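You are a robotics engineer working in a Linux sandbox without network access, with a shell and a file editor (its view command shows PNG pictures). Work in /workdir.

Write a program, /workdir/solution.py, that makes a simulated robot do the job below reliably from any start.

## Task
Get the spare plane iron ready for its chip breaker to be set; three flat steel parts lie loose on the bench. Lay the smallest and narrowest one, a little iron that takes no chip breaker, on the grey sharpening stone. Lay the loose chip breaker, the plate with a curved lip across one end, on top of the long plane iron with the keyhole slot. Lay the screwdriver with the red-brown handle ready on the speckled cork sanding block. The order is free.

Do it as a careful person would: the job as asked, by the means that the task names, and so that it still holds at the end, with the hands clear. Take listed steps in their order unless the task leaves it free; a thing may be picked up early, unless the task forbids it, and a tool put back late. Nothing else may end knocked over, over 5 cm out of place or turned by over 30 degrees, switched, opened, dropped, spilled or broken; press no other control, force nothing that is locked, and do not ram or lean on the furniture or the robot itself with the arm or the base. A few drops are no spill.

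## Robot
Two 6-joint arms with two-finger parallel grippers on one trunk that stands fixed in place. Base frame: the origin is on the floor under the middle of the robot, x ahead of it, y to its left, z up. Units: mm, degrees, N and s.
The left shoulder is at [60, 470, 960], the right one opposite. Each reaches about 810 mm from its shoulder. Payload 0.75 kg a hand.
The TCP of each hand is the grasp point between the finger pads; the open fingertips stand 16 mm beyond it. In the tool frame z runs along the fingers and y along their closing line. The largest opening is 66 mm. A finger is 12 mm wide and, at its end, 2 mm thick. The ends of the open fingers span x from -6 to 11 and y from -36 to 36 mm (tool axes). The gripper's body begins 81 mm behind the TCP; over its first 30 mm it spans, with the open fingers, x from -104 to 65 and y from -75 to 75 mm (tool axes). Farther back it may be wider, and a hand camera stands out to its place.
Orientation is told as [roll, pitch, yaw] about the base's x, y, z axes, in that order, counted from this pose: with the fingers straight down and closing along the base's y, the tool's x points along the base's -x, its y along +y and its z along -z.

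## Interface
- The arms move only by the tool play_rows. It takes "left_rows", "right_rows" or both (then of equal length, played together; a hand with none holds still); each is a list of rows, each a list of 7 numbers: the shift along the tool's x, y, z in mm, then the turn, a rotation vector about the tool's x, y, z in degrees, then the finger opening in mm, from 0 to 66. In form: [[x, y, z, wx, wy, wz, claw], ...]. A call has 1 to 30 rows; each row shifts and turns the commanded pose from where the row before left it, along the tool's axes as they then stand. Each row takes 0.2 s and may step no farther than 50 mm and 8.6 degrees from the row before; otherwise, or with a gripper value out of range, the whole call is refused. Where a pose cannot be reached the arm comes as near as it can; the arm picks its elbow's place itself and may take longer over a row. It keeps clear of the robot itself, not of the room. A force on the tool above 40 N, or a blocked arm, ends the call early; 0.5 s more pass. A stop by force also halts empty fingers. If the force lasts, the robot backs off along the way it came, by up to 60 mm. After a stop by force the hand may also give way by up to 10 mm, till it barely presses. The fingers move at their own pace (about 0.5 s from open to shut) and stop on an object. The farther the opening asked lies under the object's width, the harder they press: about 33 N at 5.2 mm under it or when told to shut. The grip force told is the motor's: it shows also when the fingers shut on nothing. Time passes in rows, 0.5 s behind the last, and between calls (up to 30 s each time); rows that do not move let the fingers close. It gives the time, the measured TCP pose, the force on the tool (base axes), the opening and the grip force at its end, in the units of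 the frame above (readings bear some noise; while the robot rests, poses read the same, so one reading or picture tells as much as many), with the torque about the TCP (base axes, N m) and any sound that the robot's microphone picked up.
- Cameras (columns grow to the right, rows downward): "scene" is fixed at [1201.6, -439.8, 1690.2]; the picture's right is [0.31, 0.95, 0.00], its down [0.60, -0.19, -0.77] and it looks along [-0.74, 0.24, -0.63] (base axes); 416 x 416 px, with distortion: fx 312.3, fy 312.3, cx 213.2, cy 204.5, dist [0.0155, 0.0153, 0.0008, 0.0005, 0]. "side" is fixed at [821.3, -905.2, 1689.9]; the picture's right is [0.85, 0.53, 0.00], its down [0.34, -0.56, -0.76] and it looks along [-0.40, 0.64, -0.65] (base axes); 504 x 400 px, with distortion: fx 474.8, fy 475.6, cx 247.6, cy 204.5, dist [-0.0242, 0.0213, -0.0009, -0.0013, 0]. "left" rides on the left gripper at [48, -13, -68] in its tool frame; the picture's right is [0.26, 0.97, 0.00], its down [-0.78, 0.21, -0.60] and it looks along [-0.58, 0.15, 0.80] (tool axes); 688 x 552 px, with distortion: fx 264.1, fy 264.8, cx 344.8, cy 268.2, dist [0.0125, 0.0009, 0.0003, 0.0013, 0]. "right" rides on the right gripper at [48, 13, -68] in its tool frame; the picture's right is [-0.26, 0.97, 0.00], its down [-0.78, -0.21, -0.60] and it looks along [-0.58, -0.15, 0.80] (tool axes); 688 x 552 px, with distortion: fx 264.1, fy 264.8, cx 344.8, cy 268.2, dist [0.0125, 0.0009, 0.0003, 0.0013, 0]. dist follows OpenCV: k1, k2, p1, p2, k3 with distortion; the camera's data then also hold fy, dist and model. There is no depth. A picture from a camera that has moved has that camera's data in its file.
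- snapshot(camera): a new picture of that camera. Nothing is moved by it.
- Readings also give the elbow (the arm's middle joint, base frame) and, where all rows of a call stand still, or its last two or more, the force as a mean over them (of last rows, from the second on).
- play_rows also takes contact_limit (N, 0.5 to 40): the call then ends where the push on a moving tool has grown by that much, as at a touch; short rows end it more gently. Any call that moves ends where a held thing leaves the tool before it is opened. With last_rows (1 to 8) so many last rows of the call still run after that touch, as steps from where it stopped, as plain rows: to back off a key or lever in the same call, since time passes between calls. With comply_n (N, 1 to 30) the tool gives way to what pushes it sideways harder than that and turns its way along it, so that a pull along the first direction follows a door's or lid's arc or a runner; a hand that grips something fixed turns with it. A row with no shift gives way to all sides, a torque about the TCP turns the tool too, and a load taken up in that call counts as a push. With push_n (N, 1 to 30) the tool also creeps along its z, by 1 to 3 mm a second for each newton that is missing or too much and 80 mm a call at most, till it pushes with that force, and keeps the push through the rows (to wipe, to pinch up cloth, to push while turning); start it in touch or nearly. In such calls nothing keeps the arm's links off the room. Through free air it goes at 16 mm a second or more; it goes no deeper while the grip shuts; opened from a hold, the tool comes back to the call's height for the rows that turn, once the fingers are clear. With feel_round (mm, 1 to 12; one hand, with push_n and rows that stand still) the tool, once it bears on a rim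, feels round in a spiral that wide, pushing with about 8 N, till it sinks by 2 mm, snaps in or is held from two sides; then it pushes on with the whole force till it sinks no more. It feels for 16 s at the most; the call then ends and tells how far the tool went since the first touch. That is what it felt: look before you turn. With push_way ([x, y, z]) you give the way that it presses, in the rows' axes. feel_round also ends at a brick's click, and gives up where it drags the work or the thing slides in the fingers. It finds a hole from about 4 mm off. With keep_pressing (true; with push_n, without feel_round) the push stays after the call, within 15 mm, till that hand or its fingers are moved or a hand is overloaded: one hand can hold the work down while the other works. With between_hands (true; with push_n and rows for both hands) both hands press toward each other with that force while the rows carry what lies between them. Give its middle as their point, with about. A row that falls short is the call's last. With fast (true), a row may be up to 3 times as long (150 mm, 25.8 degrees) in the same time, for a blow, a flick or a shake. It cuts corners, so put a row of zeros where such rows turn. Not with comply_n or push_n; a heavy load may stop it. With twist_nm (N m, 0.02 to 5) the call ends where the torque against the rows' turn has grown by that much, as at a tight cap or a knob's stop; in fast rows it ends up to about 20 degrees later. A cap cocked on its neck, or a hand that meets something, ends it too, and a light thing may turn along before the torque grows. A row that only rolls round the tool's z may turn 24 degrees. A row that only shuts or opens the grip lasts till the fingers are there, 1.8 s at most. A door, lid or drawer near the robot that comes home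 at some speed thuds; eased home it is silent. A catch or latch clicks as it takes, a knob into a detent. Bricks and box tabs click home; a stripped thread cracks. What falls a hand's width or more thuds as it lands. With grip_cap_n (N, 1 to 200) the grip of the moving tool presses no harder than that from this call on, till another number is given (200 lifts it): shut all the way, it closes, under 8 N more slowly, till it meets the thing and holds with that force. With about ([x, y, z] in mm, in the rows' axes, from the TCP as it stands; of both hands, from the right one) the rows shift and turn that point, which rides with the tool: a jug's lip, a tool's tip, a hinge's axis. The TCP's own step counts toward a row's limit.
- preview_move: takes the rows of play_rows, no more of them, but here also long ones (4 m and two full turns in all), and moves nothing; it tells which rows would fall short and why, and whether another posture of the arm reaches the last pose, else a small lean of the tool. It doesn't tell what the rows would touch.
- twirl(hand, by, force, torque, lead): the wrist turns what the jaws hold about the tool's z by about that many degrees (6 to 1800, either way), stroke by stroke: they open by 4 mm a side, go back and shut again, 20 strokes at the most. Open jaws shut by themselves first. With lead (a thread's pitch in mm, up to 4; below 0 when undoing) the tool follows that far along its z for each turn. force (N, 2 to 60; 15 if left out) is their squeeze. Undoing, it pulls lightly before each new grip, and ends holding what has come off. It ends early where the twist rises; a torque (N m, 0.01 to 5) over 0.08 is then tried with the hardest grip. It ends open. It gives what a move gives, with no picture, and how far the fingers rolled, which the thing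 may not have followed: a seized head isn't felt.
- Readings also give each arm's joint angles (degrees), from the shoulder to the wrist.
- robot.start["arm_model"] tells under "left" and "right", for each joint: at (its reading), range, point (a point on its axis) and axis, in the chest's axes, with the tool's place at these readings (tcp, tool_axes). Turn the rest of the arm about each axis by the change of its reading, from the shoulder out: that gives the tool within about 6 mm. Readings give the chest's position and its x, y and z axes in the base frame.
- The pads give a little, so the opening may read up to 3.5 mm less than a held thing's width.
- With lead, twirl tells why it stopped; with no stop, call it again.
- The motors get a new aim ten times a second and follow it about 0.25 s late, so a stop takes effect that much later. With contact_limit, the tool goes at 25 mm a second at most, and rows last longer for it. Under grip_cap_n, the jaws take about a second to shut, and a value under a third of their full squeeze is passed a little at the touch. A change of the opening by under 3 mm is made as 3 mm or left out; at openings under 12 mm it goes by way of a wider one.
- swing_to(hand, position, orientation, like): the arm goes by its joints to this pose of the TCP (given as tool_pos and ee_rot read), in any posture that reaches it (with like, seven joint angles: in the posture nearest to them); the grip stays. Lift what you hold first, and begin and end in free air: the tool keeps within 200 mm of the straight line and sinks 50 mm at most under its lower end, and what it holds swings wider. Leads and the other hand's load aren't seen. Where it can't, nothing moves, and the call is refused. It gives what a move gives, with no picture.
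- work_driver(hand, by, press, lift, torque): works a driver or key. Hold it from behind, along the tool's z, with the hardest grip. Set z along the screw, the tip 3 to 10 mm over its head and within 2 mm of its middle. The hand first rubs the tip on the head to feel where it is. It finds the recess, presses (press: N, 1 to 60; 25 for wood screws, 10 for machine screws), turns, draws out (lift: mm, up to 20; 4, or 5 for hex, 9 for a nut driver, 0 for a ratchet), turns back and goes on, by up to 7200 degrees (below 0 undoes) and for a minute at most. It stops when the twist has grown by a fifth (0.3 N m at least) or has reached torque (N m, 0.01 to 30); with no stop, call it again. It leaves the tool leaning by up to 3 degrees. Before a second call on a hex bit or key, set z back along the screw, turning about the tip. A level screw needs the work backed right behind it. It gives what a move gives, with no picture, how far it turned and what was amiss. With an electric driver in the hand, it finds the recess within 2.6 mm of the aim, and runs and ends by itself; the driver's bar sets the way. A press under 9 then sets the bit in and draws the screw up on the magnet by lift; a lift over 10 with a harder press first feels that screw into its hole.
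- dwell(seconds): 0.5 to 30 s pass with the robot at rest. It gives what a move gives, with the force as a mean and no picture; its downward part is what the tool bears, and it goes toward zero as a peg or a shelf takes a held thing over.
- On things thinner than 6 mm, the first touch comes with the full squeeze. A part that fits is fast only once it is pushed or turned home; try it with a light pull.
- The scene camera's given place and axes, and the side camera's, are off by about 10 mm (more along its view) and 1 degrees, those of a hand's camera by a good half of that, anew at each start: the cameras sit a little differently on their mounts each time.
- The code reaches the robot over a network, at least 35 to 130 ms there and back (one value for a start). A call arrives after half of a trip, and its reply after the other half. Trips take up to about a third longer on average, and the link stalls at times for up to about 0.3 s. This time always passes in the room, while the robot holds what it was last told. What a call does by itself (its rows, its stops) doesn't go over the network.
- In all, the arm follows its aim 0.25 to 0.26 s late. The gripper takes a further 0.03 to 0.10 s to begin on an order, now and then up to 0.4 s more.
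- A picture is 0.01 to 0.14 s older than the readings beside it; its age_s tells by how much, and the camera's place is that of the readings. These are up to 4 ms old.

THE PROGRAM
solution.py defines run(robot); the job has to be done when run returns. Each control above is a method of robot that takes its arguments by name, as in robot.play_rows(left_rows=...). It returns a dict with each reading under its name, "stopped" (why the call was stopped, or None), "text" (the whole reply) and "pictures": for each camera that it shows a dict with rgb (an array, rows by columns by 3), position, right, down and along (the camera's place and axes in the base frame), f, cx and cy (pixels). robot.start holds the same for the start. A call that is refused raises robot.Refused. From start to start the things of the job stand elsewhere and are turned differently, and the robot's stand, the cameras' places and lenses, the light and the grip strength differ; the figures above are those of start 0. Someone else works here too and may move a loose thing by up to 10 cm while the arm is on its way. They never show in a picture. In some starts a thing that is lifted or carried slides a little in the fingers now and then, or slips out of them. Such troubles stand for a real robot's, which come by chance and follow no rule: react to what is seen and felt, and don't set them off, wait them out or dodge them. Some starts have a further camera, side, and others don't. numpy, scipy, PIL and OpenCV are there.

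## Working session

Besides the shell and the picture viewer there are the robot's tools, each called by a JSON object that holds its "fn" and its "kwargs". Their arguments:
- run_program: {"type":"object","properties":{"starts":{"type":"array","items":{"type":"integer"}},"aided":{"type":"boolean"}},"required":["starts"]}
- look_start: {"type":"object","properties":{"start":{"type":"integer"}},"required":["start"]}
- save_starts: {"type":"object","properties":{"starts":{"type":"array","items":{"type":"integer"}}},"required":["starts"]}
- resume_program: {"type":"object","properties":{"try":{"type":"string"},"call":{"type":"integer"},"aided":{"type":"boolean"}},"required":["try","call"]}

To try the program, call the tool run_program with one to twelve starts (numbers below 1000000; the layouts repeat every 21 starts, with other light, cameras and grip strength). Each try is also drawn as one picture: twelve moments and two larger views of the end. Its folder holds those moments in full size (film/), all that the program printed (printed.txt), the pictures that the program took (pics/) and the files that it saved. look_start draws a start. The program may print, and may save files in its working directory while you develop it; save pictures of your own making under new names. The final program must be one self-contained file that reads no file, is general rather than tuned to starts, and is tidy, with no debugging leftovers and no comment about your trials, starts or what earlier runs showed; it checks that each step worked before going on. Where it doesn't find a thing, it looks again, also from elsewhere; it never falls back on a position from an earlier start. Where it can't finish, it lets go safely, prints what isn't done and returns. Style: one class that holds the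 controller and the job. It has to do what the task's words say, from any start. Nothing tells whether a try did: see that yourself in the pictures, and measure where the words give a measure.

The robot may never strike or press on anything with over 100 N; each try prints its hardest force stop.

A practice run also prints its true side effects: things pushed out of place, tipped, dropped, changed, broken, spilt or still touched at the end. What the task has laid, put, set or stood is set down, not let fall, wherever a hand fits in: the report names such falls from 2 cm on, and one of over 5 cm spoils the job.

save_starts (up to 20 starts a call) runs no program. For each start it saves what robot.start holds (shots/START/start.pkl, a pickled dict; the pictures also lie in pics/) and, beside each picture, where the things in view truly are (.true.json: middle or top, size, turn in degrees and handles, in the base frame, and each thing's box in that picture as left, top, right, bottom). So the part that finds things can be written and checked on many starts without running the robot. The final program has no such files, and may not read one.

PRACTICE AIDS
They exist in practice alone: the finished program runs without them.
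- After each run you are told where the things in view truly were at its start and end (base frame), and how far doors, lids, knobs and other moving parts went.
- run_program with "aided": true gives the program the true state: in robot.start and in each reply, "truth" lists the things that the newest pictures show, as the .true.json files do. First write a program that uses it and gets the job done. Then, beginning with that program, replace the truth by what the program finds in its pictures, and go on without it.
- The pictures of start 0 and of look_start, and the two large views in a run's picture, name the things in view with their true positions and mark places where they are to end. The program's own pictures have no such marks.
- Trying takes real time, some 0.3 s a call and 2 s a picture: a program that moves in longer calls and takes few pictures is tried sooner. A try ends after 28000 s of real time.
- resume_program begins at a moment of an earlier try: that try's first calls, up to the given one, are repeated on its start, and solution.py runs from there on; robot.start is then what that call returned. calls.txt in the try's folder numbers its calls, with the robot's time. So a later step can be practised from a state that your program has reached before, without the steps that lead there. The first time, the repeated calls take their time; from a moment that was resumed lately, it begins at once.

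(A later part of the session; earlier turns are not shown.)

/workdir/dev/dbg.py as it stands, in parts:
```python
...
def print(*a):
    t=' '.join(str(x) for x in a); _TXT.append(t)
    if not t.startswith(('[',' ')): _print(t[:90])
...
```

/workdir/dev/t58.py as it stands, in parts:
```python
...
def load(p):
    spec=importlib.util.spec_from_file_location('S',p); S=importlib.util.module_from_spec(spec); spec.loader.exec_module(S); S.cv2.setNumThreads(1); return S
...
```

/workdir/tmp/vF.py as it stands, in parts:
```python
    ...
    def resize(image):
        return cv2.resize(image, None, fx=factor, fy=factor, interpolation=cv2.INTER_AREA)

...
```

```bash
cd /workdir && awk '{printf "%s:%s:%s  ", $1,$2,substr($4,1,5)} NR%10==0{print ""}' runs/045_start2073/calls.txt; echo; ls runs/045_start2073/pics | grep png | tr '\n' ' '; echo; f=$(ls runs/045_start2073/pics/*.json | tail -1); cat $f | head -c 900; echo; cat dev/build.sh; ls dev src
```

```text
1:1.6:swing  2:3.1:swing  3:5.0:play_  4:5.1:snaps  5:9.5:play_  6:11.5:play_  7:11.5:snaps  8:15.6:play_  9:18.9:play_  10:19.0:snaps  
11:21.2:play_  12:22.9:play_  13:22.9:snaps  14:24.7:play_  15:24.8:snaps  16:26.5:play_  17:26.6:snaps  18:28.2:play_  19:28.3:snaps  20:32.4:play_  
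21:33.5:play_  22:34.3:play_  23:36.1:play_  24:37.4:play_  25:37.5:snaps  26:42.3:play_  27:45.6:play_  28:45.7:snaps  29:47.6:play_  30:48.7:play_  
31:48.8:snaps  32:50.5:play_  33:51.5:play_  34:52.4:play_  35:52.5:snaps  36:54.1:play_  37:54.2:snaps  38:56.3:play_  39:56.3:snaps  40:58.9:play_  
41:59.0:snaps  42:64.5:play_  43:66.0:play_  44:66.9:play_  45:68.7:play_  46:70.0:play_  47:70.1:snaps  48:73.1:play_  49:76.7:play_  50:76.7:snaps  
51:78.5:play_  52:79.7:play_  53:79.7:snaps  54:81.3:play_  55:82.3:play_  56:83.2:play_  57:84.2:play_  58:85.1:play_  59:85.2:snaps  60:87.0:play_  
61:87.0:snaps  62:88.4:play_  63:88.5:snaps  64:90.0:play_  65:90.0:snaps  66:91.9:play_  67:92.7:swing  68:93.7:play_  69:96.0:play_  70:96.1:snaps  
71:99.1:play_  72:99.1:snaps  73:101.1:play_  74:102.2:play_  75:102.3:snaps  76:103.9:play_  77:103.9:snaps  78:105.7:play_  79:105.8:snaps  80:107.2:play_  
81:107.2:snaps  82:108.0:play_  83:108.8:swing  84:110.3:play_  85:110.4:snaps  86:114.2:play_  87:115.5:play_  88:116.3:play_  89:118.0:play_  90:119.2:play_  
91:119.2:snaps  92:123.2:play_  93:124.0:swing  94:127.6:play_  95:127.7:snaps  96:129.3:play_  97:130.5:play_  98:130.6:snaps  99:132.1:play_  100:133.9:play_  
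101:134.0:snaps  102:138.6:play_  103:142.2:play_  104:142.2:snaps  105:144.0:play_  106:145.2:play_  107:145.2:snaps  108:146.8:play_  109:146.9:snaps  110:148.8:play_  
111:148.9:snaps  112:150.6:play_  113:150.6:snaps  114:152.4:play_  115:152.5:snaps  116:155.9:play_  117:156.8:play_  118:157.8:play_  119:158.7:play_  120:160.3:play_  
121:161.2:play_  122:163.0:play_  123:164.2:play_  124:164.2:snaps  125:168.0:play_  126:171.7:play_  127:171.8:snaps  128:173.2:play_  129:174.4:play_  130:174.4:snaps  
131:176.2:play_  132:177.1:play_  133:178.1:play_  134:179.0:play_  135:180.0:play_  136:180.0:snaps  137:182.0:play_  138:182.1:snaps  139:183.6:play_  140:183.7:snaps  
141:186.1:play_  142:186.9:swing  143:187.7:play_  144:189.6:play_  145:189.7:snaps  146:191.8:play_  147:191.9:snaps  148:193.3:play_  149:194.5:play_  150:194.6:snaps  
151:196.2:play_  152:197.2:play_  153:197.2:snaps  154:199.0:play_  155:199.0:snaps  156:200.6:play_  157:200.6:snaps  158:204.4:play_  159:204.5:snaps  160:207.1:play_  
161:208.0:play_  162:209.0:play_  163:210.6:play_  164:211.7:play_  165:213.6:play_  166:215.0:play_  167:215.0:snaps  168:219.6:play_  169:220.4:swing  170:226.4:play_  
171:226.4:snaps  172:228.3:play_  173:229.4:play_  174:229.5:snaps  175:231.1:play_  176:231.1:snaps  177:232.8:play_  178:232.8:snaps  179:234.3:play_  180:234.4:snaps  
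181:236.5:play_  182:237.3:swing  183:238.1:play_  184:243.2:play_  185:243.3:snaps  186:253.6:play_  187:253.7:snaps  188:257.7:play_  189:258.9:play_  190:258.9:snaps  
191:260.4:play_  192:260.5:snaps  193:262.2:play_  194:263.2:play_  195:264.1:play_  196:265.1:play_  197:266.1:play_  198:266.1:snaps  199:267.7:play_  200:267.8:snaps  
201:269.0:play_  202:269.1:snaps  203:275.7:play_  204:276.9:play_  205:276.9:snaps  206:279.0:play_  207:280.4:play_  208:281.1:play_  209:283.0:play_  210:284.3:play_  
211:284.4:snaps  212:288.0:play_  213:288.8:swing  214:291.2:play_  215:291.2:snaps  216:293.6:play_  217:293.6:snaps  218:297.8:play_  
000_left.png 000_right.png 000_scene.png 000_side.png 005_left.png 009_right.png 013_left.png 016_left.png 019_left.png 021_left.png 023_left.png 031_left.png 035_right.png 038_right.png 043_right.png 045_right.png 047_right.png 050_right.png 058_right.png 062_left.png 065_left.png 072_left.png 074_left.png 077_left.png 079_left.png 085_left.png 088_left.png 091_left.png 093_left.png 096_left.png 098_left.png 102_left.png 109_left.png 114_right.png 118_right.png 121_right.png 125_left.png 128_left.png 131_left.png 133_left.png 135_left.png 137_left.png 148_left.png 151_right.png 155_right.png 161_right.png 163_right.png 166_right.png 171_right.png 173_right.png 177_right.png 180_right.png 182_right.png 184_right.png 187_right.png 195_right.png 200_left.png 203_left.png 205_left.png 208_left.png 210_left.png 215_left.png 218_left.png 221_left.png 223_left.png 229_left.png 232_left.png 234_left.png 237_left.png 244_left.png 248_right.png 250_right.png 
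{"position": [390.0, -112.7, 999.4], "right": [-0.2905, 0.9532, 0.0841], "down": [0.375, 0.0325, 0.9264], "along": [0.8803, 0.3007, -0.3669], "f": 264.1, "cx": 344.8, "cy": 268.2, "fy": 264.8, "dist": [0.0125, 0.0009, 0.0003, 0.0013, 0], "model": "radial", "age_s": 0.125}
#!/bin/bash
cd /workdir; cat src/[a-z]_*.py > solution.py
[ "$1" = final ] || sed "s/^DROPS=0/DROPS=${1:-0}/" dev/dbg.py >> solution.py
python -c "import ast;ast.parse(open('solution.py').read())" && python -c "import sys; sys.dont_write_bytecode=True; import solution"; wc -l solution.py
dev:
ba.py
build.sh
dbg.py
e.py
ed.py
ev.sh
exp_collect.py
exp_flip.py
exp_head.py
fing.py
fing2.py
fing3.py
fit.py
geo.py
kin.py
lay.py
lg.sh
lib.py
mkvar.py
mont.py
mounts.py
orth.py
pm.py
rep2044.py
rep2044b.py
replay.py
st.py
summ.py
sv.py
t1.py
t10.py
t11.py
t12.py
t13.py
t14.py
t15.py
t16.py
t17.py
t18.py
t19.py
t2.py
t20.py
t21.py
t22.py
t23.py
t24.py
t25.py
t26.py
t27.py
t28.py
t29.py
t3.py
t30.py
t31.py
t32.py
t33.py
t34.py
t35.py
t36.py
t37.py
t38.py
t39.py
t4.py
t40.py
t41.py
t42.py
t43.py
t44.py
t45.py
t46.py
t47.py
t48.py
t49.py
t5.py
t50.py
t51.py
t52.py
t53.py
t54.py
t55.py
t56.py
t57.py
t58.py
t59.py
t6.py
t60.py
t61.py
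t62.py
t63.py
t64.py
t65.py
t66.py
t67.py
t68.py
t69.py
t7.py
t8.py
t9.py
tplan.py

src:
a_head.py
b_things.py
c_plan.py
d_vision.py
e_find.py
m_job.py
```

```bash
cd /workdir && grep -n -E "^class |^    def |^def " solution.py | sed -n 1,200p | cut -c1-130
```

```text
36:def shift(x=0.0, y=0.0, z=0.0):
44:def turn(axis, angle):
54:def step_pose(step):
61:def step_between(a, b):
67:def apply(pose, points):
73:def heading(pose):
78:def bearing(hand, point):
83:def combinations(*values):
88:def wrap(angle):
92:def forward(hand, q):
98:def slopes_of(measure, q):
103:def inverse(hand, tool):
118:def hand_pose(x, y, z, direction, tilt):
126:def friction_leads(q):
133:def offset_doubt(hand):
143:def sighted(sighting, offsets):
149:def within_reach(hand, tools, reach=REACH):
156:def line(start, goal, pace):
163:def at_height(tools, height):
168:def path_over(hand, start, goal, pace):
183:def inclination(pose):
188:def lean_and_height(pose):
193:def levelled(pose):
198:def lies_on_bench(pose):
253:def outline(name):
259:def along_sides(corners, spacing, closed=True):
271:def bulk(name):
285:def distances(name, pose, points):
291:def resting(name, pose, poses):
309:def grip_pose(part, side, tilt, offset):
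314:def excess(value, scale):
319:def strain(hand, tools):
327:def free_gaps(tools, half_width, obstacles):
336:def low_and_high(part, pose, obstacles):
342:def body_clearance(hand, tools, obstacles):
352:def pose_cost(hand, tools, part, obstacles):
364:def goal_poses(part):
381:def grip_options(part):
391:def plan_goal(hand, part, grips, target_pose, obstacles):
398:def relay_spots(part, front, obstacles):
408:def obstacle_points(poses, *left_out):
413:def pick_costs(part, pose, obstacles):
424:def least_pick_cost(part, pose, obstacles):
428:def plan(part, poses, front, bias):
456:def drags(part, pose):
469:def plan_drags(part, poses, front):
493:def way_out(part, pose, front, obstacles):
504:def rim_crossing(hand, start, goal, in_tool, stone):
525:def arc(x, radius, start, end, z):
530:def slot(x0, x1, radius, z):
534:def on_breaker(points):
548:def edge_model(name):
556:def driver_model(on_edge):
572:def edges_seen(name, camera):
591:def finger_edges(opening):
606:def finger_hulls(opening):
613:def project(view, points):
625:def project_edges(view, pose, points, directions):
632:def sample(image, pixels, order=1):
636:def colour_channels(rgb):
642:def hide(view, points, margin, filled=True):
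652:def edge_strength(name, brightness, warmth, redness):
665:def find_edges(view, name, pixels, normals, reach):
682:def fit_edges(view, name, model, pose, sigma, reaches, prior=None):
704:def camera_pose(picture):
711:def make_view(picture, camera):
720:def zoomed_out(view, zoom):
730:def calibrate_mount(picture, mount, opening):
745:def inner_points(name):
754:def has_its_colour(view, name, pose, on_bench):
776:def groove_depth(view, name, pose):
788:def refine(view, name, pose, slack, tilt, check_colour=True):
795:def fit_model(view, name, model, pose, slack, tilt, check_colour):
823:def likeness(name, channels, seen):
836:def candidates(view, name, centre, span, count):
866:def is_plausible(name, pose, poses):
874:def best_fit(view, name, poses, guesses, tilt, expected=None):
889:def ways_to_lie(name, flat, poses):
895:def detect(view, name, poses, centre, span, tilt):
908:def locate(view, name, poses, span, tilt):
924:def locate_fallen(view, name, poses, tilt):
934:def mask(view, name, pose, whole):
942:def share_in_sight(view, name, pose):
953:class Job:
957:    def __init__(self, robot):
983:    def read_tool(self, hand):
988:    def joints(self):
992:    def tool(self):
996:    def joints_for(self, tools):
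1000:    def opening(self):
1003:    def swing(self, hand, pose):
1014:    def play(self, joint_commands, retries=2):
1037:    def set_fingers(self, opening):
1041:    def move(self, *waypoints, pace=30.0):
1055:    def settle(self, goal, tolerance=1.0):
1074:    def travel(self, goal):
1081:    def use(self, hand):
1091:    def look(self):
1104:    def learn(self, mismatch, noise):
1113:    def note(self, name, pose):
1130:    def tilt_doubt(self):
1135:    def identify(self, spans):
1157:    def update(self, found):
1164:    def observe(self, wanted, span=0.0):
1176:    def refit_held(self):
1188:    def lookouts(self, names):
1199:    def survey(self, names):
1215:    def front(self):
1220:    def obstacles(self, *left_out):
1223:    def look_from(self, tool, part):
1234:    def inspect(self, part, grip):
1238:    def approach(self, part):
1256:    def drag_clear(self, part):
1283:    def finger_room(self, part, tool, *left_out):
1289:    def align(self, part, grip, tolerance):
1301:    def descend(self, part, grip, depth, room):
1316:    def grasp(self, part, grip):
1344:    def check_grip(self):
1350:    def carrying_height(self, goal):
1360:    def way_to(self, goal, above=0.0):
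1372:    def goal_on_target(self):
1380:    def viewpoints(self, target, goal):
1401:    def aim(self):
1412:    def set_down(self, pose):
1422:    def let_go(self):
1430:    def lose(self, part, pose):
1440:    def lies_anew(self, part):
1445:    def rests_on_target(self, part):
1455:    def transfer(self, part):
1469:    def recover(self):
1479:    def still_in_place(self, part):
1489:    def attempt(self, step, *arguments):
1497:    def work_on(self, part):
1509:    def run(self):
1526:def run(robot):
```

```bash
cd /workdir && python - <<'E'
from PIL import Image, ImageDraw
import json
d='runs/045_start2073/pics/'
names=['215_left','218_left','221_left','223_left','229_left','232_left','234_left','237_left','244_left']
W,H=459,368
m=Image.new('RGB',(W*3,H*3))
for i,n in enumerate(names):
    im=Image.open(d+n+'.png').convert('RGB').resize((W,H))
    j=json.load(open(d+n+'.json'))
    ImageDraw.Draw(im).text((4,4),n+' '+str(j['position']),fill=(255,255,0))
    m.paste(im,((i%3)*W,(i//3)*H))
m.save('/tmp/m2073.png')
E
sed -n 953,1527p solution.py
```

```text
class Job:
    """Steers by the hand cameras: every grip and release is made relative to the thing as that hand sees it.
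    A step that fails raises RuntimeError; the hand then lets go safely and the part is tried afresh."""

    def __init__(self, robot):
        self.robot = robot
        self.reading = robot.start
        self.command = {}  # the pose that each arm was last told; a stop voids them
        self.claw = dict.fromkeys(HANDS, FULL_OPENING)
        self.offsets = np.zeros(12)  # from the joints' readings to their true angles
        self.doubt = OFFSET_DOUBT.copy()  # the offsets' covariance
        self.given_mount = {hand: np.linalg.inv(self.read_tool(hand)) @ camera_pose(robot.start["pictures"][hand])
                            for hand in HANDS}
        self.mount = {hand: (self.given_mount[hand], 0.0) for hand in HANDS}  # and how well it is calibrated
        self.hand = None  # the hand that is out over the bench
        self.view = None  # its last picture
        self.sightings = {}  # how each thing was last seen, unless a hand has moved it since
        self.poses = {}  # where the things are, as far as known
        self.missing = set(SEARCH_ORDER)  # the things that have to be searched for
        self.fallen = set()  # the parts that left the fingers and were not seen since
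        self.dropped = set()  # the parts that fell from a height and were not set down since
        self.first_sightings = {}
        self.moved = set()  # the parts that a hand has moved
        self.setbacks = 0  # the failed tries on a part as it lies now
        self.failed_grips = []  # and the grips that they had
        self.laid = {}  # how each part was seen on its target
        self.held = None  # the name of the part in the fingers and its pose in the tool frame

    # ------------------------------------------------------------ moving

    def read_tool(self, hand):
        pose = shift(*self.reading[hand + "_tool_pos"])
        pose[:3, :3] = Rotation.from_euler("xyz", self.reading[hand + "_ee_rot"], degrees=True).as_matrix()
        return pose @ FINGERS_DOWN

    def joints(self):
        """The working arm's joint angles as read."""
        return inverse(self.hand, self.read_tool(self.hand))

    def tool(self):
        """Where the tool truly is, as far as known."""
        return forward(self.hand, self.joints() + self.offsets[JOINTS[self.hand]])

    def joints_for(self, tools):
        """The joint readings at which the tool truly has these poses."""
        return inverse(self.hand, within_reach(self.hand, tools)) - self.offsets[JOINTS[self.hand]]

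    def opening(self):
        return self.reading[self.hand + "_gripper_width"]

    def swing(self, hand, pose):
        """Go to a pose as read, by the joints. This also makes the commanded pose known."""
        pose = within_reach(hand, pose)
        angles = Rotation.from_matrix((pose @ FINGERS_DOWN)[:3, :3]).as_euler("xyz", degrees=True)
        try:
            self.reading = self.robot.swing_to(hand=hand, position=pose[:3, 3].tolist(), orientation=angles.tolist(),
                                               like=list(self.reading[hand + "_joint angles"]))
        except self.robot.Refused:
            pose = self.read_tool(hand)
        self.command[hand] = pose

    def play(self, joint_commands, retries=2):
        """Command these joint angles one after the other, and come to rest. Friction alone can trip the force stop
        of a stretched arm, so the way is taken up again after one."""
        hand, rows = self.hand, []
        for q in joint_commands:
            pose = forward(hand, q)
            step = step_between(self.command[hand], pose)
            for remaining in range(int(max(np.linalg.norm(step[:3]) / 45, np.linalg.norm(step[3:]) / 8)) + 1, 0, -1):
                step = step_between(self.command[hand], pose) / remaining
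                rows.append([*step.tolist(), self.claw[hand]])
                self.command[hand] = self.command[hand] @ step_pose(step)
        rows.append([0.0] * 6 + [self.claw[hand]])
        for first in range(0, len(rows), 30):
            self.reading = self.robot.play_rows(**{hand + "_rows": rows[first:first + 30]})
            trouble = self.reading["stopped"] or "out of reach" in self.reading["text"] and "a pose was out of reach"
            if trouble:
                self.command.clear()
                self.swing(hand, shift(z=20) @ self.read_tool(hand))
                if "force" not in trouble or not retries:
                    raise RuntimeError(trouble.partition(";")[0])
                reached = np.abs(np.reshape(joint_commands, (-1, 6)) - self.joints()).max(1)
                return self.play(joint_commands[reached.argmin() if len(reached) else 0:], retries - 1)

    def set_fingers(self, opening):
        self.claw[self.hand] = float(np.clip(opening, 0, FULL_OPENING))
        self.play([])

    def move(self, *waypoints, pace=30.0):
        """Go through the waypoints in straight lines, with the commands leading the joints against friction."""
        path = [self.tool()]
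        for goal in waypoints:
            path += line(path[-1], goal, pace)
        joints = self.joints_for(np.array(path))
        lead, anchor, commands = inverse(self.hand, self.command[self.hand]) - joints[0], joints[0], []
        for q in joints[1:]:
            moved = np.abs(q - anchor) > 0.1
            lead = np.where(moved, np.where(q < anchor, *friction_leads(q)), lead)
            anchor = np.where(moved, q, anchor)
            commands.append(q + lead)
        self.play(commands)

    def settle(self, goal, tolerance=1.0):
        """Work off what friction has left of the fingertips' way to the goal, sparing the sticky shoulder."""
        hand, weights = self.hand, np.array([0.6, 1, 1, 1.2, 1.0, 1.0])
        goal = forward(hand, self.joints_for(goal)) @ shift(*TIP)

        def miss(q):
            return weights * step_between(goal, forward(hand, q) @ shift(*TIP))

        for _ in range(4):
            q = self.joints()
            error, slopes = -miss(q), slopes_of(miss, q)
            if np.linalg.norm(error[:3]) < tolerance and np.linalg.norm(error[3:]) < 2.5 * tolerance:
                return
            change = np.linalg.solve(slopes.T @ slopes + np.diag([0.3, 8, 0.5, 0.3, 0.3, 0.1]), slopes.T @ error)
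            lead = inverse(hand, self.command[hand]) - q
            back, ahead = friction_leads(q)
            pushed = change + np.where(change > 0, np.maximum(lead, ahead), np.minimum(lead, back))
            self.play([q + np.where(np.abs(change) * np.linalg.norm(slopes, axis=0) > 0.3, pushed, lead)])

    def travel(self, goal):
        """With an empty hand: up, over and down to the goal."""
        goal = within_reach(self.hand, goal, EASY_REACH)
        ends = [at_height(pose, max(BENCH_Z + 70, apply(pose, TIP)[2])) for pose in (self.tool(), goal)]
        self.claw[self.hand] = FULL_OPENING
        self.move(*path_over(self.hand, *ends, 38), goal, pace=38)

    def use(self, hand):
        """Bring the other hand out of this one's way."""
        if self.hand not in (None, hand):
            self.travel(PARK[self.hand])
        if hand and hand not in self.command:
            self.swing(hand, PARK[hand])
        self.hand = hand

    # ------------------------------------------------------------ looking

    def look(self):
        """A picture from the hand's camera, with the fingers masked."""
        hand = self.hand
        picture = self.robot.snapshot(camera=hand)["pictures"][hand]
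        if self.held is None and self.mount[hand][1] < 0.88:
            self.mount[hand] = max(self.mount[hand], calibrate_mount(picture, self.given_mount[hand], self.opening()),
                                   key=lambda fit: fit[1])
        tool = self.tool()
        self.view = dict(make_view(picture, tool @ self.mount[hand][0]), tool=tool)
        for hull in finger_hulls(self.opening()):
            hide(self.view, apply(tool, hull), 3)
        return self.view

    def learn(self, mismatch, noise):
        """Correct the joints' offsets by a mismatch that depends on them. A gross one counts for little."""
        error, slopes = mismatch(self.offsets), slopes_of(mismatch, self.offsets)
        spread, noise = slopes @ self.doubt @ slopes.T, np.diag(noise ** 2)
        noise *= 1 + (error @ np.linalg.solve(spread + noise, error) / 4) ** 2
        gain = self.doubt @ slopes.T @ np.linalg.inv(spread + noise)
        self.offsets -= gain @ error
        self.doubt -= gain @ slopes @ self.doubt

    def note(self, name, pose):
        """Keep a pose fitted in the last picture. The joints' offsets are learnt from things that lie flat on the
        bench and from things that were seen before."""
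        old, new = self.sightings.get(name), (self.hand, self.joints(), np.linalg.inv(self.view["tool"]) @ pose)
        distance = np.linalg.norm(new[2][:3, 3])
        if name not in {DRIVER} | self.fallen and lies_on_bench(self.poses.get(name, shift(z=BENCH_Z))):
            self.learn(lambda offsets: lean_and_height(sighted(new, offsets)),
                       [1, 1, 2] + distance / np.r_[200, 200, 50])
        if old:
            distance = np.hypot(distance, np.linalg.norm(old[2][:3, 3]))
            self.learn(lambda offsets: step_between(sighted(old, offsets), sighted(new, offsets))[[0, 1, 5]],
                       [1.5, 1.5, 0.6] + distance / np.r_[60, 60, 350])
        self.sightings[name] = new
        self.first_sightings.setdefault(name, new)
        self.missing.discard(name)
        self.fallen.discard(name)

    def tilt_doubt(self):
        """How far things may seem to lean in the next picture."""
        slopes = slopes_of(lambda q: np.degrees(forward(self.hand, q)[:3, 2]), self.joints())
        return np.sqrt(np.trace(slopes @ self.doubt[JOINTS[self.hand], JOINTS[self.hand]] @ slopes.T)) + 1.0

    def identify(self, spans):
        """Fit these things in the last picture, each within its span of where it was, a missing one anywhere.
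        The long iron and the cork come after the parts that may hide their edges."""
        view, found, tilt = self.view, {}, self.tilt_doubt()
        known = sorted((name for name in SEARCH_ORDER if name in self.poses), key=lambda name: name in (LONG, CORK))
        for name in known + [name for name in SEARCH_ORDER if name not in known]:
            if name not in spans:
                continue
            poses, pose = {**self.poses, **found}, None
            if name in self.fallen:
                pose = locate_fallen(view, name, poses, tilt)
            elif name in self.poses:
                pose = locate(view, name, poses, spans[name], tilt)
            if pose is None and name in self.missing:
                pose, quality = detect(view, name, poses, (510, 0.28 * SHOULDER[self.hand][1]), (290, 430), tilt)
                pose = pose if quality > GOOD_FIT else None
            if pose is not None:
                found[name] = pose
                mask(view, name, pose, name in JOBS or name not in self.poses)
        self.update(found)
        return set(found)

    def update(self, found):
        """Take in the poses found in the last picture. The joints' offsets drift, so some doubt comes back."""
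        self.doubt += 0.02 * (OFFSET_DOUBT - self.doubt)
        for name, pose in found.items():
            self.note(name, pose)
        self.poses.update({name: levelled(sighted(seen, self.offsets)) for name, seen in self.sightings.items()})

    def observe(self, wanted, span=0.0):
        """Look for a thing where it is expected, or within span of there, and follow the things around it.
        Gives the names of those found."""
        view, spans = self.look(), {}
        if self.held:
            self.refit_held()
        for name in set(self.poses) - self.missing - {self.held and self.held[0]}:
            in_sight = share_in_sight(view, name, self.poses[name])
            if in_sight > 0.25 and np.linalg.norm(self.poses[name][:2, 3] - view["tool"][:2, 3]) < 200:
                spans[name] = 120 * (in_sight > 0.6)
        return self.identify({**spans, wanted: span})

    def refit_held(self):
        """Follow the held part as it slides in the fingers, and mask it in the picture."""
        (part, in_tool), tool = self.held, self.view["tool"]
        for slack, tilt, needed in ((3, 3, FAIR_FIT), (8, 6, GOOD_FIT)):
            pose, quality = refine(self.view, part, tool @ in_tool, slack, tilt, check_colour=False)
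            if quality > needed:
                self.held = part, np.linalg.inv(tool) @ pose
            if quality > GOOD_FIT:
                break
        rim = np.vstack([BULK[part], BULK[part] - [0, 0, 4]])
        hide(self.view, apply(tool @ self.held[1], rim), 3)

    def lookouts(self, names):
        """Hands and tool poses to search from: towards where these things were last, then all round the bench."""
        for name in sorted(self.missing & set(names) & set(self.poses)):
            place = self.poses[name][:3, 3]
            hand = min(HANDS, key=lambda hand: np.linalg.norm(place - SHOULDER[hand]) - 200 * (hand == self.hand))
            yield hand, hand_pose(*place[:2], BENCH_Z, bearing(hand, place), 22) @ shift(z=-200)
        hands = sorted(HANDS, key=lambda hand: hand != self.hand)
        for (x, y, height, inward, tilt), hand in itertools.product(SURVEY_PLACES, hands):
            side = np.sign(SHOULDER[hand][1])
            yield hand, hand_pose(x, side * y, BENCH_Z + height, -side * inward, tilt)

    def survey(self, names):
        """Search from one place after another until these things are found. After setbacks it begins elsewhere."""
        lookouts, first = list(self.lookouts(names)), 2 * max(self.setbacks - 1, 0)
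        for hand, tool in lookouts[first:] + lookouts[:first]:
            if not self.missing & set(names):
                return
            self.use(hand)
            self.travel(tool)
            view = self.look()
            self.identify({name: 120 * (name in self.missing or share_in_sight(view, name, self.poses[name]) > 0.6)
                           for name in SEARCH_ORDER})
        if self.missing & set(names):
            raise RuntimeError("can't find the " + " and the ".join(sorted(self.missing & set(names))))

    # ------------------------------------------------------------ taking a part

    def front(self):
        """How near to the robot the bench surely comes between the arms, judged by what lay on it at first."""
        return min((apply(sighted(seen, self.offsets), outline(name) * (name in (LONG, BREAKER)))[:, 0].min()
                    for name, seen in self.first_sightings.items() if name != DRIVER))

    def obstacles(self, *left_out):
        return obstacle_points(self.poses, *left_out)

    def look_from(self, tool, part):
        """Go to this tool pose and find the part. One that seems to lie on its target proves nothing unless the
< truncated lines 273-294 >
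...d_grips.append((hand, option, 6.0))
            if ready and (hand, option[0]) == (ready[0][0], ready[0][1][0]):
                return grip, spot
            self.use(hand)
            self.inspect(part, grip)
            self.failed_grips.pop()
            ready = [(hand, option, -2.0 * looks ** 3)]
        self.missing |= {part, JOBS[part]}
        raise RuntimeError("no hand finds a way to move it")

    def drag_clear(self, part):
        """Where a part is hard to grip as it lies, hook it with the shut fingertips and draw it to a better place."""
        as_it_lies = least_pick_cost(part, self.poses[part], self.obstacles(part)) + 8 * len(self.failed_grips)
        if as_it_lies < 25 or self.rests_on_target(part):
            return
        failed_drags = self.setbacks - len(self.failed_grips)
        plans = [plan for plan in plan_drags(part, self.poses, self.front())[4 * max(failed_drags, 0):]
                 if plan[0] + 10 + 10 * failed_drags < as_it_lies]
        if not plans:
            return
        _, hand, start, end = plans[0]
        hook, way = np.linalg.inv(self.poses[part]) @ start, end @ np.linalg.inv(start)
        self.use(hand)
        self.inspect(part, shift(x=GRIP_X[part] - apply(hook, TIP)[0]) @ hook)
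        self.claw[hand] = 0.0
        self.move(*(shift(z=height) @ self.poses[part] @ hook for height in (60, 27)), pace=10)
        if part == DRIVER:  # there is room beside it, whereas a slot has to be met exactly
            self.settle(shift(z=27) @ self.poses[part] @ hook)
        else:
            self.align(part, shift(z=27) @ hook, 2.0)
        start = self.poses[part] @ hook
        self.move(start, pace=4)
        self.move(start, way @ start, pace=5)
        self.move(shift(z=45) @ way @ start, pace=10)
        self.lose(part, way @ self.poses[part])
        self.survey([part])

    def finger_room(self, part, tool, *left_out):
        """How far each finger may stand off the part."""
        low, high = low_and_high(part, self.poses[part], self.obstacles(part, *left_out))
        gaps = free_gaps(tool, GRIP_WIDTH[part] / 2, np.vstack([low, high]) if part == SMALL else high)
        return np.clip(gaps / 2, LEAST_ROOM[part], min(10, (FULL_OPENING - GRIP_WIDTH[part]) / 2))

    def align(self, part, grip, tolerance):
        """Bring the hand to this pose in the part's frame, as the pictures show it."""
        for _ in range(4):
            self.settle(self.poses[part] @ grip, tolerance / 2)
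            before = self.poses[part]
            if part not in self.observe(part) or np.linalg.norm(before[:3, 3] - self.poses[part][:3, 3]) > 20:
                raise RuntimeError("it has moved")
            error = step_between(self.poses[part] @ grip @ shift(*TIP), self.tool() @ shift(*TIP))
            if abs(error[1]) < tolerance and np.linalg.norm(error[:3]) < 5 and np.linalg.norm(error[3:]) < 3.5:
                return
            self.move(self.poses[part] @ grip, pace=10)

    def descend(self, part, grip, depth, room):
        """Lower the fingers to this grip, telling them to go deeper until they are there or stand on the bench."""
        height = np.inf
        for _ in range(4):
            self.move(self.poses[part] @ shift(z=-depth) @ grip, pace=4)
            if part not in self.observe(part):
                raise RuntimeError("it has moved")
            error = apply(np.linalg.inv(self.poses[part]) @ self.tool(), TIP) - apply(grip, TIP)
            if abs(error[1]) > room + 2 or abs(error[0]) > 20:
                raise RuntimeError("the fingers are not beside it")
            if error[2] < (DOWN_Z[part] if error[2] < height - 0.7 else DOWN_Z[part] + 1.5):
                return
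            height, depth = error[2], depth + 3
        raise RuntimeError("the fingers don't get down beside it")

    def grasp(self, part, grip):
        """Lower the open fingers beside the part, close them on it and see how it sits."""
        self.move(shift(z=55) @ self.poses[part] @ grip, pace=15)
        for height, loosest in ((40, 6.0), (HOVER_Z[part], 2.5)):
            room = self.finger_room(part, self.poses[part] @ grip)
            self.claw[self.hand] = GRIP_WIDTH[part] + room.sum()
            hover = shift(z=height) @ grip @ shift(y=(room[1] - room[0]) / 2)
            self.move(self.poses[part] @ hover, pace=8)
            self.align(part, hover, np.clip(room.min() * loosest / 5, loosest / 3.5, loosest))
        grip = shift(z=-HOVER_Z[part]) @ hover
        beside = free_gaps(self.poses[part] @ grip, GRIP_WIDTH[part] / 2, self.obstacles(part))
        if part == BREAKER and (beside < room + 3).any():
            self.descend(part, shift(z=3.5) @ grip, 0.0, room.max())
        else:
            self.descend(part, grip, PRESS_Z[part], room.max())
        in_tool = np.linalg.inv(self.tool()) @ self.poses[part]
        self.set_fingers(0)
        self.held = part, shift(y=-in_tool[1, 3]) @ in_tool
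        del self.sightings[part]
        self.check_grip()
        if part == SMALL and part not in self.moved:  # it may lie with an edge under the long iron
            raised = shift(z=2) @ self.tool()
            out = way_out(part, self.poses[part], self.front(), self.obstacles(part))
            if out[:2, 3].any():
                self.move(raised, out @ raised, pace=5)
        self.look()
        self.refit_held()

    def check_grip(self):
        if not LEAST_GRIP[self.held[0]] < self.opening() < GRIP_WIDTH[self.held[0]] + 4:
            raise RuntimeError("it isn't in the fingers")

    # ------------------------------------------------------------ laying it down

    def carrying_height(self, goal):
        """The fingertips' height at which the held part just clears what lies on its way to this tool pose."""
        (part, in_tool), tool = self.held, self.tool()
        way = np.linspace(*((pose @ in_tool)[:2, 3] for pose in (tool, goal)), 12)
        obstacles = self.obstacles(part)
        near = np.linalg.norm(obstacles[:, None, :2] - way, axis=-1).min(1) < 100
        lowest = BENCH_Z + PLACE_HEIGHT[CORK if part == DRIVER else STONE]
        ground = max(lowest, self.poses[part][2, 3], *obstacles[near, 2])
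        return ground + 20 + apply(goal, TIP)[2] - (goal @ in_tool)[2, 3]

    def way_to(self, goal, above=0.0):
        """Tool poses that lift the held part gently and bring it to over this tool pose, and this much higher.
        On the way it stays over the bench, and so low that it can't fall far."""
        (part, in_tool), start, height = self.held, self.tool(), self.carrying_height(goal)
        rise = max(height - apply(start, TIP)[2], 0)
        inward = max(self.front() + EDGE_MARGIN - (start @ in_tool)[0, 3], 0)
        stops = [shift(x=inward, z=rise) @ start, at_height(goal, height + above)]
        if part == SMALL:
            stops[1:1] = rim_crossing(self.hand, *stops, in_tool, self.poses[STONE])
        legs = [path_over(self.hand, *leg, 30) for leg in zip(stops, stops[1:])]
        return [*line(start, shift(z=min(rise, 10)) @ start, 5), shift(z=rise) @ start, *itertools.chain(*legs)]

    def goal_on_target(self):
        """The best tool pose for laying the held part on its target, in the target's frame."""
        part, grip = self.held[0], np.linalg.inv(self.held[1])
        cost, index = plan_goal(self.hand, part, grip[None], self.poses[JOBS[part]], self.obstacles(part, JOBS[part]))
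        if not np.isfinite(cost[0]):
            raise RuntimeError(f"the {JOBS[part]} is out of this hand's reach")
        return GOALS[part][0][index[0]] @ grip

    def viewpoints(self, target, goal):
        """Places around the goal, best first, from where the held part and the fingers hide least of the target:
        each a tool pose and a height above the way there."""
        x, y, above = combinations(range(-100, 101, 20), range(-100, 101, 20), (5, 25)).T
        tools = shift(x, y) @ goal
        raised = within_reach(self.hand, at_height(tools, self.carrying_height(goal) + above))
        edges = apply(self.view["tool"] @ np.linalg.inv(raised) @ self.poses[target], EDGES[target][0])
        in_sight = sample(cv2.erode(self.view["free"], np.ones((25, 25), np.uint8)), project(self.view, edges), 0)
        all_edges, ends = in_sight.mean(1), in_sight[:, np.abs(EDGES[target][1][:, 0]) < 0.9].mean(1)
        (part, in_tool), obstacles = self.held, self.obstacles(self.held[0])
        detour = np.hypot(x, y) + np.linalg.norm(tools[:, :2, 3] - self.tool()[:2, 3], axis=1)
        over_rim = distances(part, raised @ in_tool, obstacles[obstacles[:, 2] > BENCH_Z + 15]).min(1, initial=99) < 8
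        merit = (np.minimum(all_edges, 0.75) - excess(0.4 - all_edges, 0.3) + 0.5 * np.minimum(ends, 0.6)
                 - detour / 400 - above / 400 - (0.5 if part == SMALL else 0.1) * over_rim
                 - 0.06 * strain(self.hand, raised) - excess(self.front() + 35 - (raised @ in_tool)[:, 0, 3], 15))
        chosen = []
        for index in np.argsort(-merit)[:120]:
            if all(np.hypot(x[index] - x[i], y[index] - y[i]) > 50 for i in chosen):
                chosen.append(index)
        return [(tools[index], above[index]) for index in chosen[:3]]

    def aim(self):
        """Find the held part's target afresh. Gives the pose that the part is to have on it."""
        target = JOBS[self.held[0]]
        for viewpoint in self.viewpoints(target, self.poses[target] @ self.goal_on_target()):
            self.move(*self.way_to(*viewpoint))
            self.check_grip()
            if target in self.observe(target, 130):
                return self.poses[target] @ self.goal_on_target() @ self.held[1]
        self.missing.add(target)
        raise RuntimeError(f"the {target} isn't where it was")

    def set_down(self, pose):
        """Carry the held part to this pose, let go and draw the hand back."""
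        goal = pose @ np.linalg.inv(self.held[1])
        way = self.way_to(goal)
        self.move(*way, *line(way[-1], shift(z=7) @ goal, 8))
        self.settle(shift(z=7) @ goal, PLACE_TOLERANCE[self.held[0]])
        self.move(shift(z=-3) @ goal, pace=3.5)
        self.check_grip()
        self.let_go()

    def let_go(self):
        """Open the fingers as far as there is room, and lift them clear."""
        (part, in_tool), tool = self.held, self.tool()
        self.poses[part], self.held = levelled(tool @ in_tool), None
        self.dropped.discard(part)
        self.set_fingers(GRIP_WIDTH[part] + 2 * min(self.finger_room(part, tool, JOBS[part]).min() + 2, 7))
        self.move(shift(z=35) @ self.tool(), pace=8)

    def lose(self, part, pose):
        """A part was left to itself at about this pose, and has to be searched for."""
        self.poses[part] = resting(part, pose, self.poses)
        if pose[2, 3] > BENCH_Z + PLACE_HEIGHT[JOBS[part]] + 15:
            self.dropped.add(part)
        self.sightings.pop(part, None)
        self.fallen.add(part)
        self.missing.add(part)
        self.lies_anew(part)

    def lies_anew(self, part):
        """Forget the setbacks with a part that now lies elsewhere."""
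        self.moved.add(part)
        self.setbacks, self.failed_grips = 0, []

    def rests_on_target(self, part):
        """Whether a part lies level on its target's top, as both were last seen."""
        target = JOBS[part]
        relative = np.linalg.inv(self.poses[target]) @ self.poses[part]
        room = HALF_SIZE[target] - (0, 15 if part == BREAKER else 0)
        return bool((np.abs(apply(relative, FOOTING[part])[:, :2]) < room).all()
                    and -10 < relative[2, 3] - PLACE_HEIGHT[target] < 16 and inclination(relative) < 12)

    # ------------------------------------------------------------ the job

    def transfer(self, part):
        """Move a part to its target, or to a spot from where it can be brought there. Tells whether it is in place."""
        self.survey([part, JOBS[part]])
        self.drag_clear(part)
        grip, spot = self.approach(part)
        if part in self.dropped or not self.rests_on_target(part):
            self.grasp(part, grip)
            self.set_down(self.aim() if spot is None else shift(z=self.poses[part][2, 3] - BENCH_Z) @ spot)
            self.lies_anew(part)
            self.inspect(part, grip)
        self.laid[part] = self.sightings[part]
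        self.survey([JOBS[part]])
        return self.rests_on_target(part)

    def recover(self):
        """After a failed step: put a held part back where it was taken, and lift the open hand clear."""
        if self.held and self.opening() > LEAST_GRIP[self.held[0]]:
            self.set_down(self.poses[self.held[0]])
        elif self.held:
            (part, in_tool), self.held = self.held, None
            self.lose(part, self.tool() @ in_tool)
        tool = self.tool()
        self.move(shift(z=max(BENCH_Z + 60 - apply(tool, TIP)[2], 0)) @ tool, pace=10)

    def still_in_place(self, part):
        """Look at a laid part again, from where it was seen to be in place."""
        hand, q, _ = self.sightings[part] = self.laid[part]
        self.poses[part] = levelled(sighted(self.laid[part], self.offsets))
        self.use(hand)
        self.look_from(forward(hand, q + self.offsets[JOINTS[hand]]), part)
        change = step_between(sighted(self.laid[part], self.offsets), self.poses[part])
        self.survey([JOBS[part]])
        return np.linalg.norm(change[:3]) < 8 and abs(change[5]) < 5 or self.rests_on_target(part)

    def attempt(self, step, *arguments):
        """Take a step. Gives what it gives, or None where it failed."""
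        try:
            return step(*arguments)
        except (RuntimeError, ValueError, self.robot.Refused) as trouble:
            print(f"{step.__name__} failed: {trouble}")
            return None

    def work_on(self, part):
        """Try a part until it is in place. Tells whether it is."""
        self.setbacks, self.failed_grips = 0, []
        for _ in range(ATTEMPTS):
            in_place = None if self.held else self.attempt(self.transfer, part)
            if in_place is None:
                self.setbacks += 1
                self.attempt(self.recover)
            if in_place or self.setbacks == PATIENCE:
                return bool(in_place)
        return False

    def run(self):
        """Lay the three parts, make sure that they still lie so, and park the hands."""
        for hand in HANDS:
            self.swing(hand, PARK[hand])
        self.attempt(self.survey, SEARCH_ORDER)
        placed = [part for part in JOBS if self.work_on(part)]
        undone = []
        for part in JOBS:
            in_place = part in placed and (part == placed[-1] or self.attempt(self.still_in_place, part))
            if not (in_place or self.work_on(part)):
                undone.append(part)
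        if self.held:
            self.attempt(self.let_go)
        self.attempt(self.use, None)
        print("not done: " + ", ".join(undone) if undone else "done")


def run(robot):
    Job(robot).run()
```

View /tmp/m2073.png

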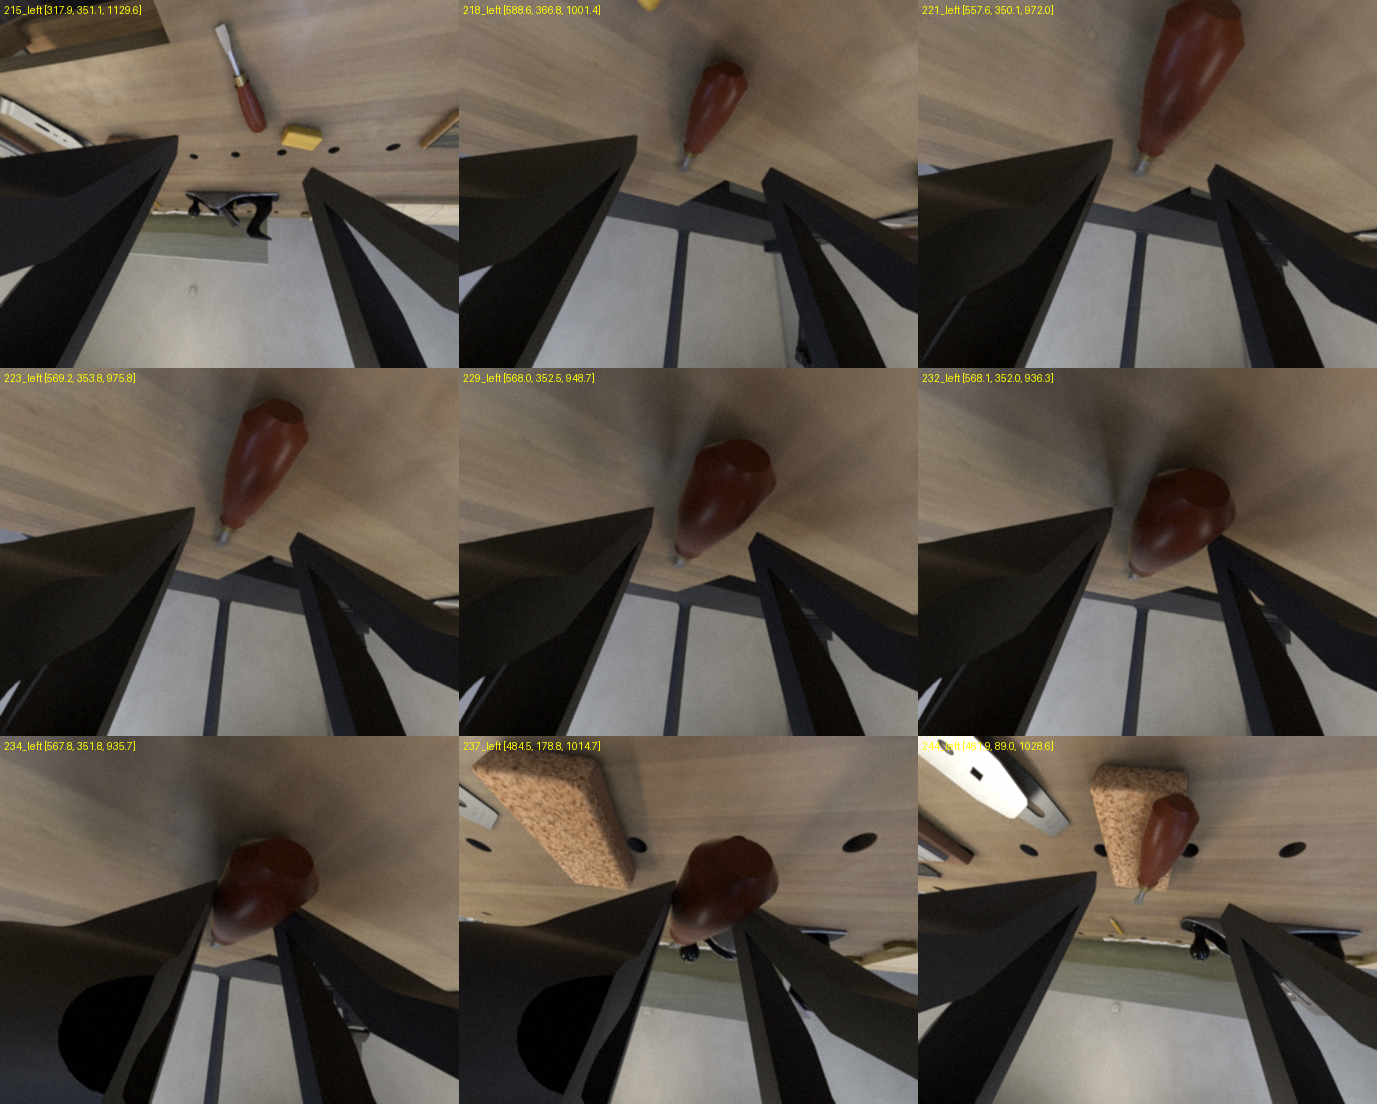

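```bash
cd /workdir && cmp solution.py final_v5.py && cat > solution.py <<'E'
def run(robot):
    print(robot.start["text"][:1200])
E
python - <<'E'
from PIL import Image, ImageDraw
import json
d='runs/045_start2073/pics/'
names=['088_left','091_left','093_left','096_left','098_left','102_left']
W,H=459,368
m=Image.new('RGB',(W*3,H*2))
for i,n in enumerate(names):
    im=Image.open(d+n+'.png').convert('RGB').resize((W,H))
    j=json.load(open(d+n+'.json'))
    ImageDraw.Draw(im).text((4,4),n+' '+str(j['position']),fill=(255,255,0))
    m.paste(im,((i%3)*W,(i//3)*H))
m.save('/tmp/m2073b.png')
E
```

```text
(no output)
```

{"fn": "resume_program", "kwargs": {"try": "045_start2073", "call": 82, "aided": false}}

```text
start 2073: the program ran to its end; ended at 108 s after 0 calls; force stops 1, the hardest at 40 N; side effects: none; picture: runs/046_start2073/film.png
truly, at the start (base frame, mm): block plane iron middle [453.0, -7.0, 881.0], turned -118.0 degrees; diamond sharpening stone middle [500.0, -233.0, 893.0], turned 88.0 degrees; spare chip breaker middle [440.0, 123.0, 888.0], turned 0.0 degrees; spare iron middle [504.0, -82.0, 881.0], turned -63.0 degrees; chip breaker screwdriver middle [456.0, 312.0, 890.0], turned -82.0 degrees; sanding block middle [589.0, 49.0, 895.0], turned -10.0 degrees; spare chip breaker screw middle [440.0, 142.0, 883.0], turned to 179.9 degrees (shut 0.0, open 180.0); smoothing plane lateral lever middle [515.0, -465.0, 985.0], turned to 0.0 degrees (shut -24.0, open 24.0); smoothing plane cam lever middle [512.0, -488.0, 988.0], turned to -0.0 degrees (shut 0.0, open 95.0); smoothing plane iron middle [508.0, -509.0, 950.0], turned -8.0 degrees; smoothing plane middle [507.0, -516.0, 942.0], turned -8.0 degrees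; jack plane cam lever middle [613.0, -465.0, 988.0], turned to -0.0 degrees (shut 0.0, open 95.0)
truly, at the end (base frame, mm): block plane iron middle [501.0, -231.0, 907.0], turned -92.0 degrees; diamond sharpening stone middle [500.0, -233.0, 893.0], turned 88.0 degrees; spare chip breaker middle [440.0, 121.0, 888.0], turned -1.0 degrees; spare iron middle [504.0, -82.0, 881.0], turned -63.0 degrees; chip breaker screwdriver middle [456.0, 312.0, 890.0], turned -82.0 degrees; sanding block middle [589.0, 49.0, 895.0], turned -10.0 degrees; spare chip breaker screw middle [440.0, 140.0, 883.0], turned to 179.6 degrees (shut 0.0, open 180.0); smoothing plane lateral lever middle [515.0, -465.0, 985.0], turned to 0.0 degrees (shut -24.0, open 24.0); smoothing plane cam lever middle [512.0, -488.0, 988.0], turned to -0.0 degrees (shut 0.0, open 95.0); smoothing plane iron middle [508.0, -509.0, 950.0], turned -8.0 degrees; beeswax block middle [560.0, 400.0, 891.0], turned 70.0 degrees; smoothing plane lever cap middle [505.0, -535.0, 939.0], turned -8.0 degrees; smoothing plane middle [507.0, -516.0, 942.0], turned -8.0 degrees; smoothing plane depth wheel middle [510.0, -496.0, 914.0], turned to 60.0 degrees (shut -120.0, open 240.0); smoothing plane chip breaker middle [505.0, -533.0, 932.0], turned -8.0 degrees; jack plane cam lever middle [613.0, -465.0, 988.0], turned to -0.0 degrees (shut 0.0, open 95.0)
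truly, parts that move: spare chip breaker screw turns from 0 (shut) to 180 (open) degrees: 179.9 at the start, 178.2 to 179.9 on the way, 179.6 at the end; smoothing plane lateral lever turns from -24 (shut) to 24 (open) degrees: 0 at the start, 0 to 0 on the way, 0 at the end; smoothing plane cam lever turns from 0 (shut) to 95 (open) degrees: -0 at the start, -0 to -0 on the way, -0 at the end; jack plane cam lever turns from 0 (shut) to 95 (open) degrees: -0 at the start, -0 to -0 on the way, -0 at the end; short jack plane depth wheel turns from -120 (shut) to 240 (open) degrees: 60 at the start, 60 to 60 on the way, 60 at the end; short jack plane cam lever turns from 0 (shut) to 95 (open) degrees: -0 at the start, -0 to -0 on the way, -0 at the end; smoothing plane depth wheel turns from -120 (shut) to 240 (open) degrees: 60 at the start, 60 to 60 on the way, 60 at the end
time: 108.0
left_tool_pos: [442.0, 115.9, 900.6]
left_ee_rot: [2.4, -21.8, -93.7]
left_ft_force: [2.4, -1.6, -0.1]
left_mean force: [-2.17, 6.6, 21.09]
left_ft_torque: [-0.11, -0.3, 0.16]
left_gripper_width: 56.8
left_gripper_force: 0.0
left_joint angles: [36.5, 27.7, 0.0, 84.2, 20.5, 55.7, -66.6]
left_elbow: [215.2, 356.1, 1198.1]
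right_tool_pos: [336.7, -406.7, 1156.6]
right_ee_rot: [-2.7, -12.9, 0.6]
right_ft_force: [-0.7, 0.6, -1.2]
right_mean force: [-1.05, -0.26, -0.92]
right_ft_torque: [0.02, -0.16, -0.03]
right_gripper_width: 66.0
right_gripper_force: 0.1
right_joint angles: [17.3, -19.4, 0.0, 92.2, -6.3, 95.6, 15.7]
right_elbow: [19.1, -483.0, 1263.1]
left joints allow a turn about the tool's z of: [100.0, -240.0]
chest position: [-0.0, -0.1, 960.0]
chest axes: [[1.0, 0.0, 0.0], [0.0, 1.0, 0.0], [0.0, 0.0, 1.0]]
stops so far: 1, the hardest at 40 N
stopped in row 1 (left hand): the force on the tool passed its limit at 40 N (the readings are from after the stop); the commanded pose is now the measured one
```

```bash
cd /workdir && cp final_v5.py solution.py && md5sum solution.py
```

```text
507d2d34bde2a8976ae2183bc877dc87  solution.py
```

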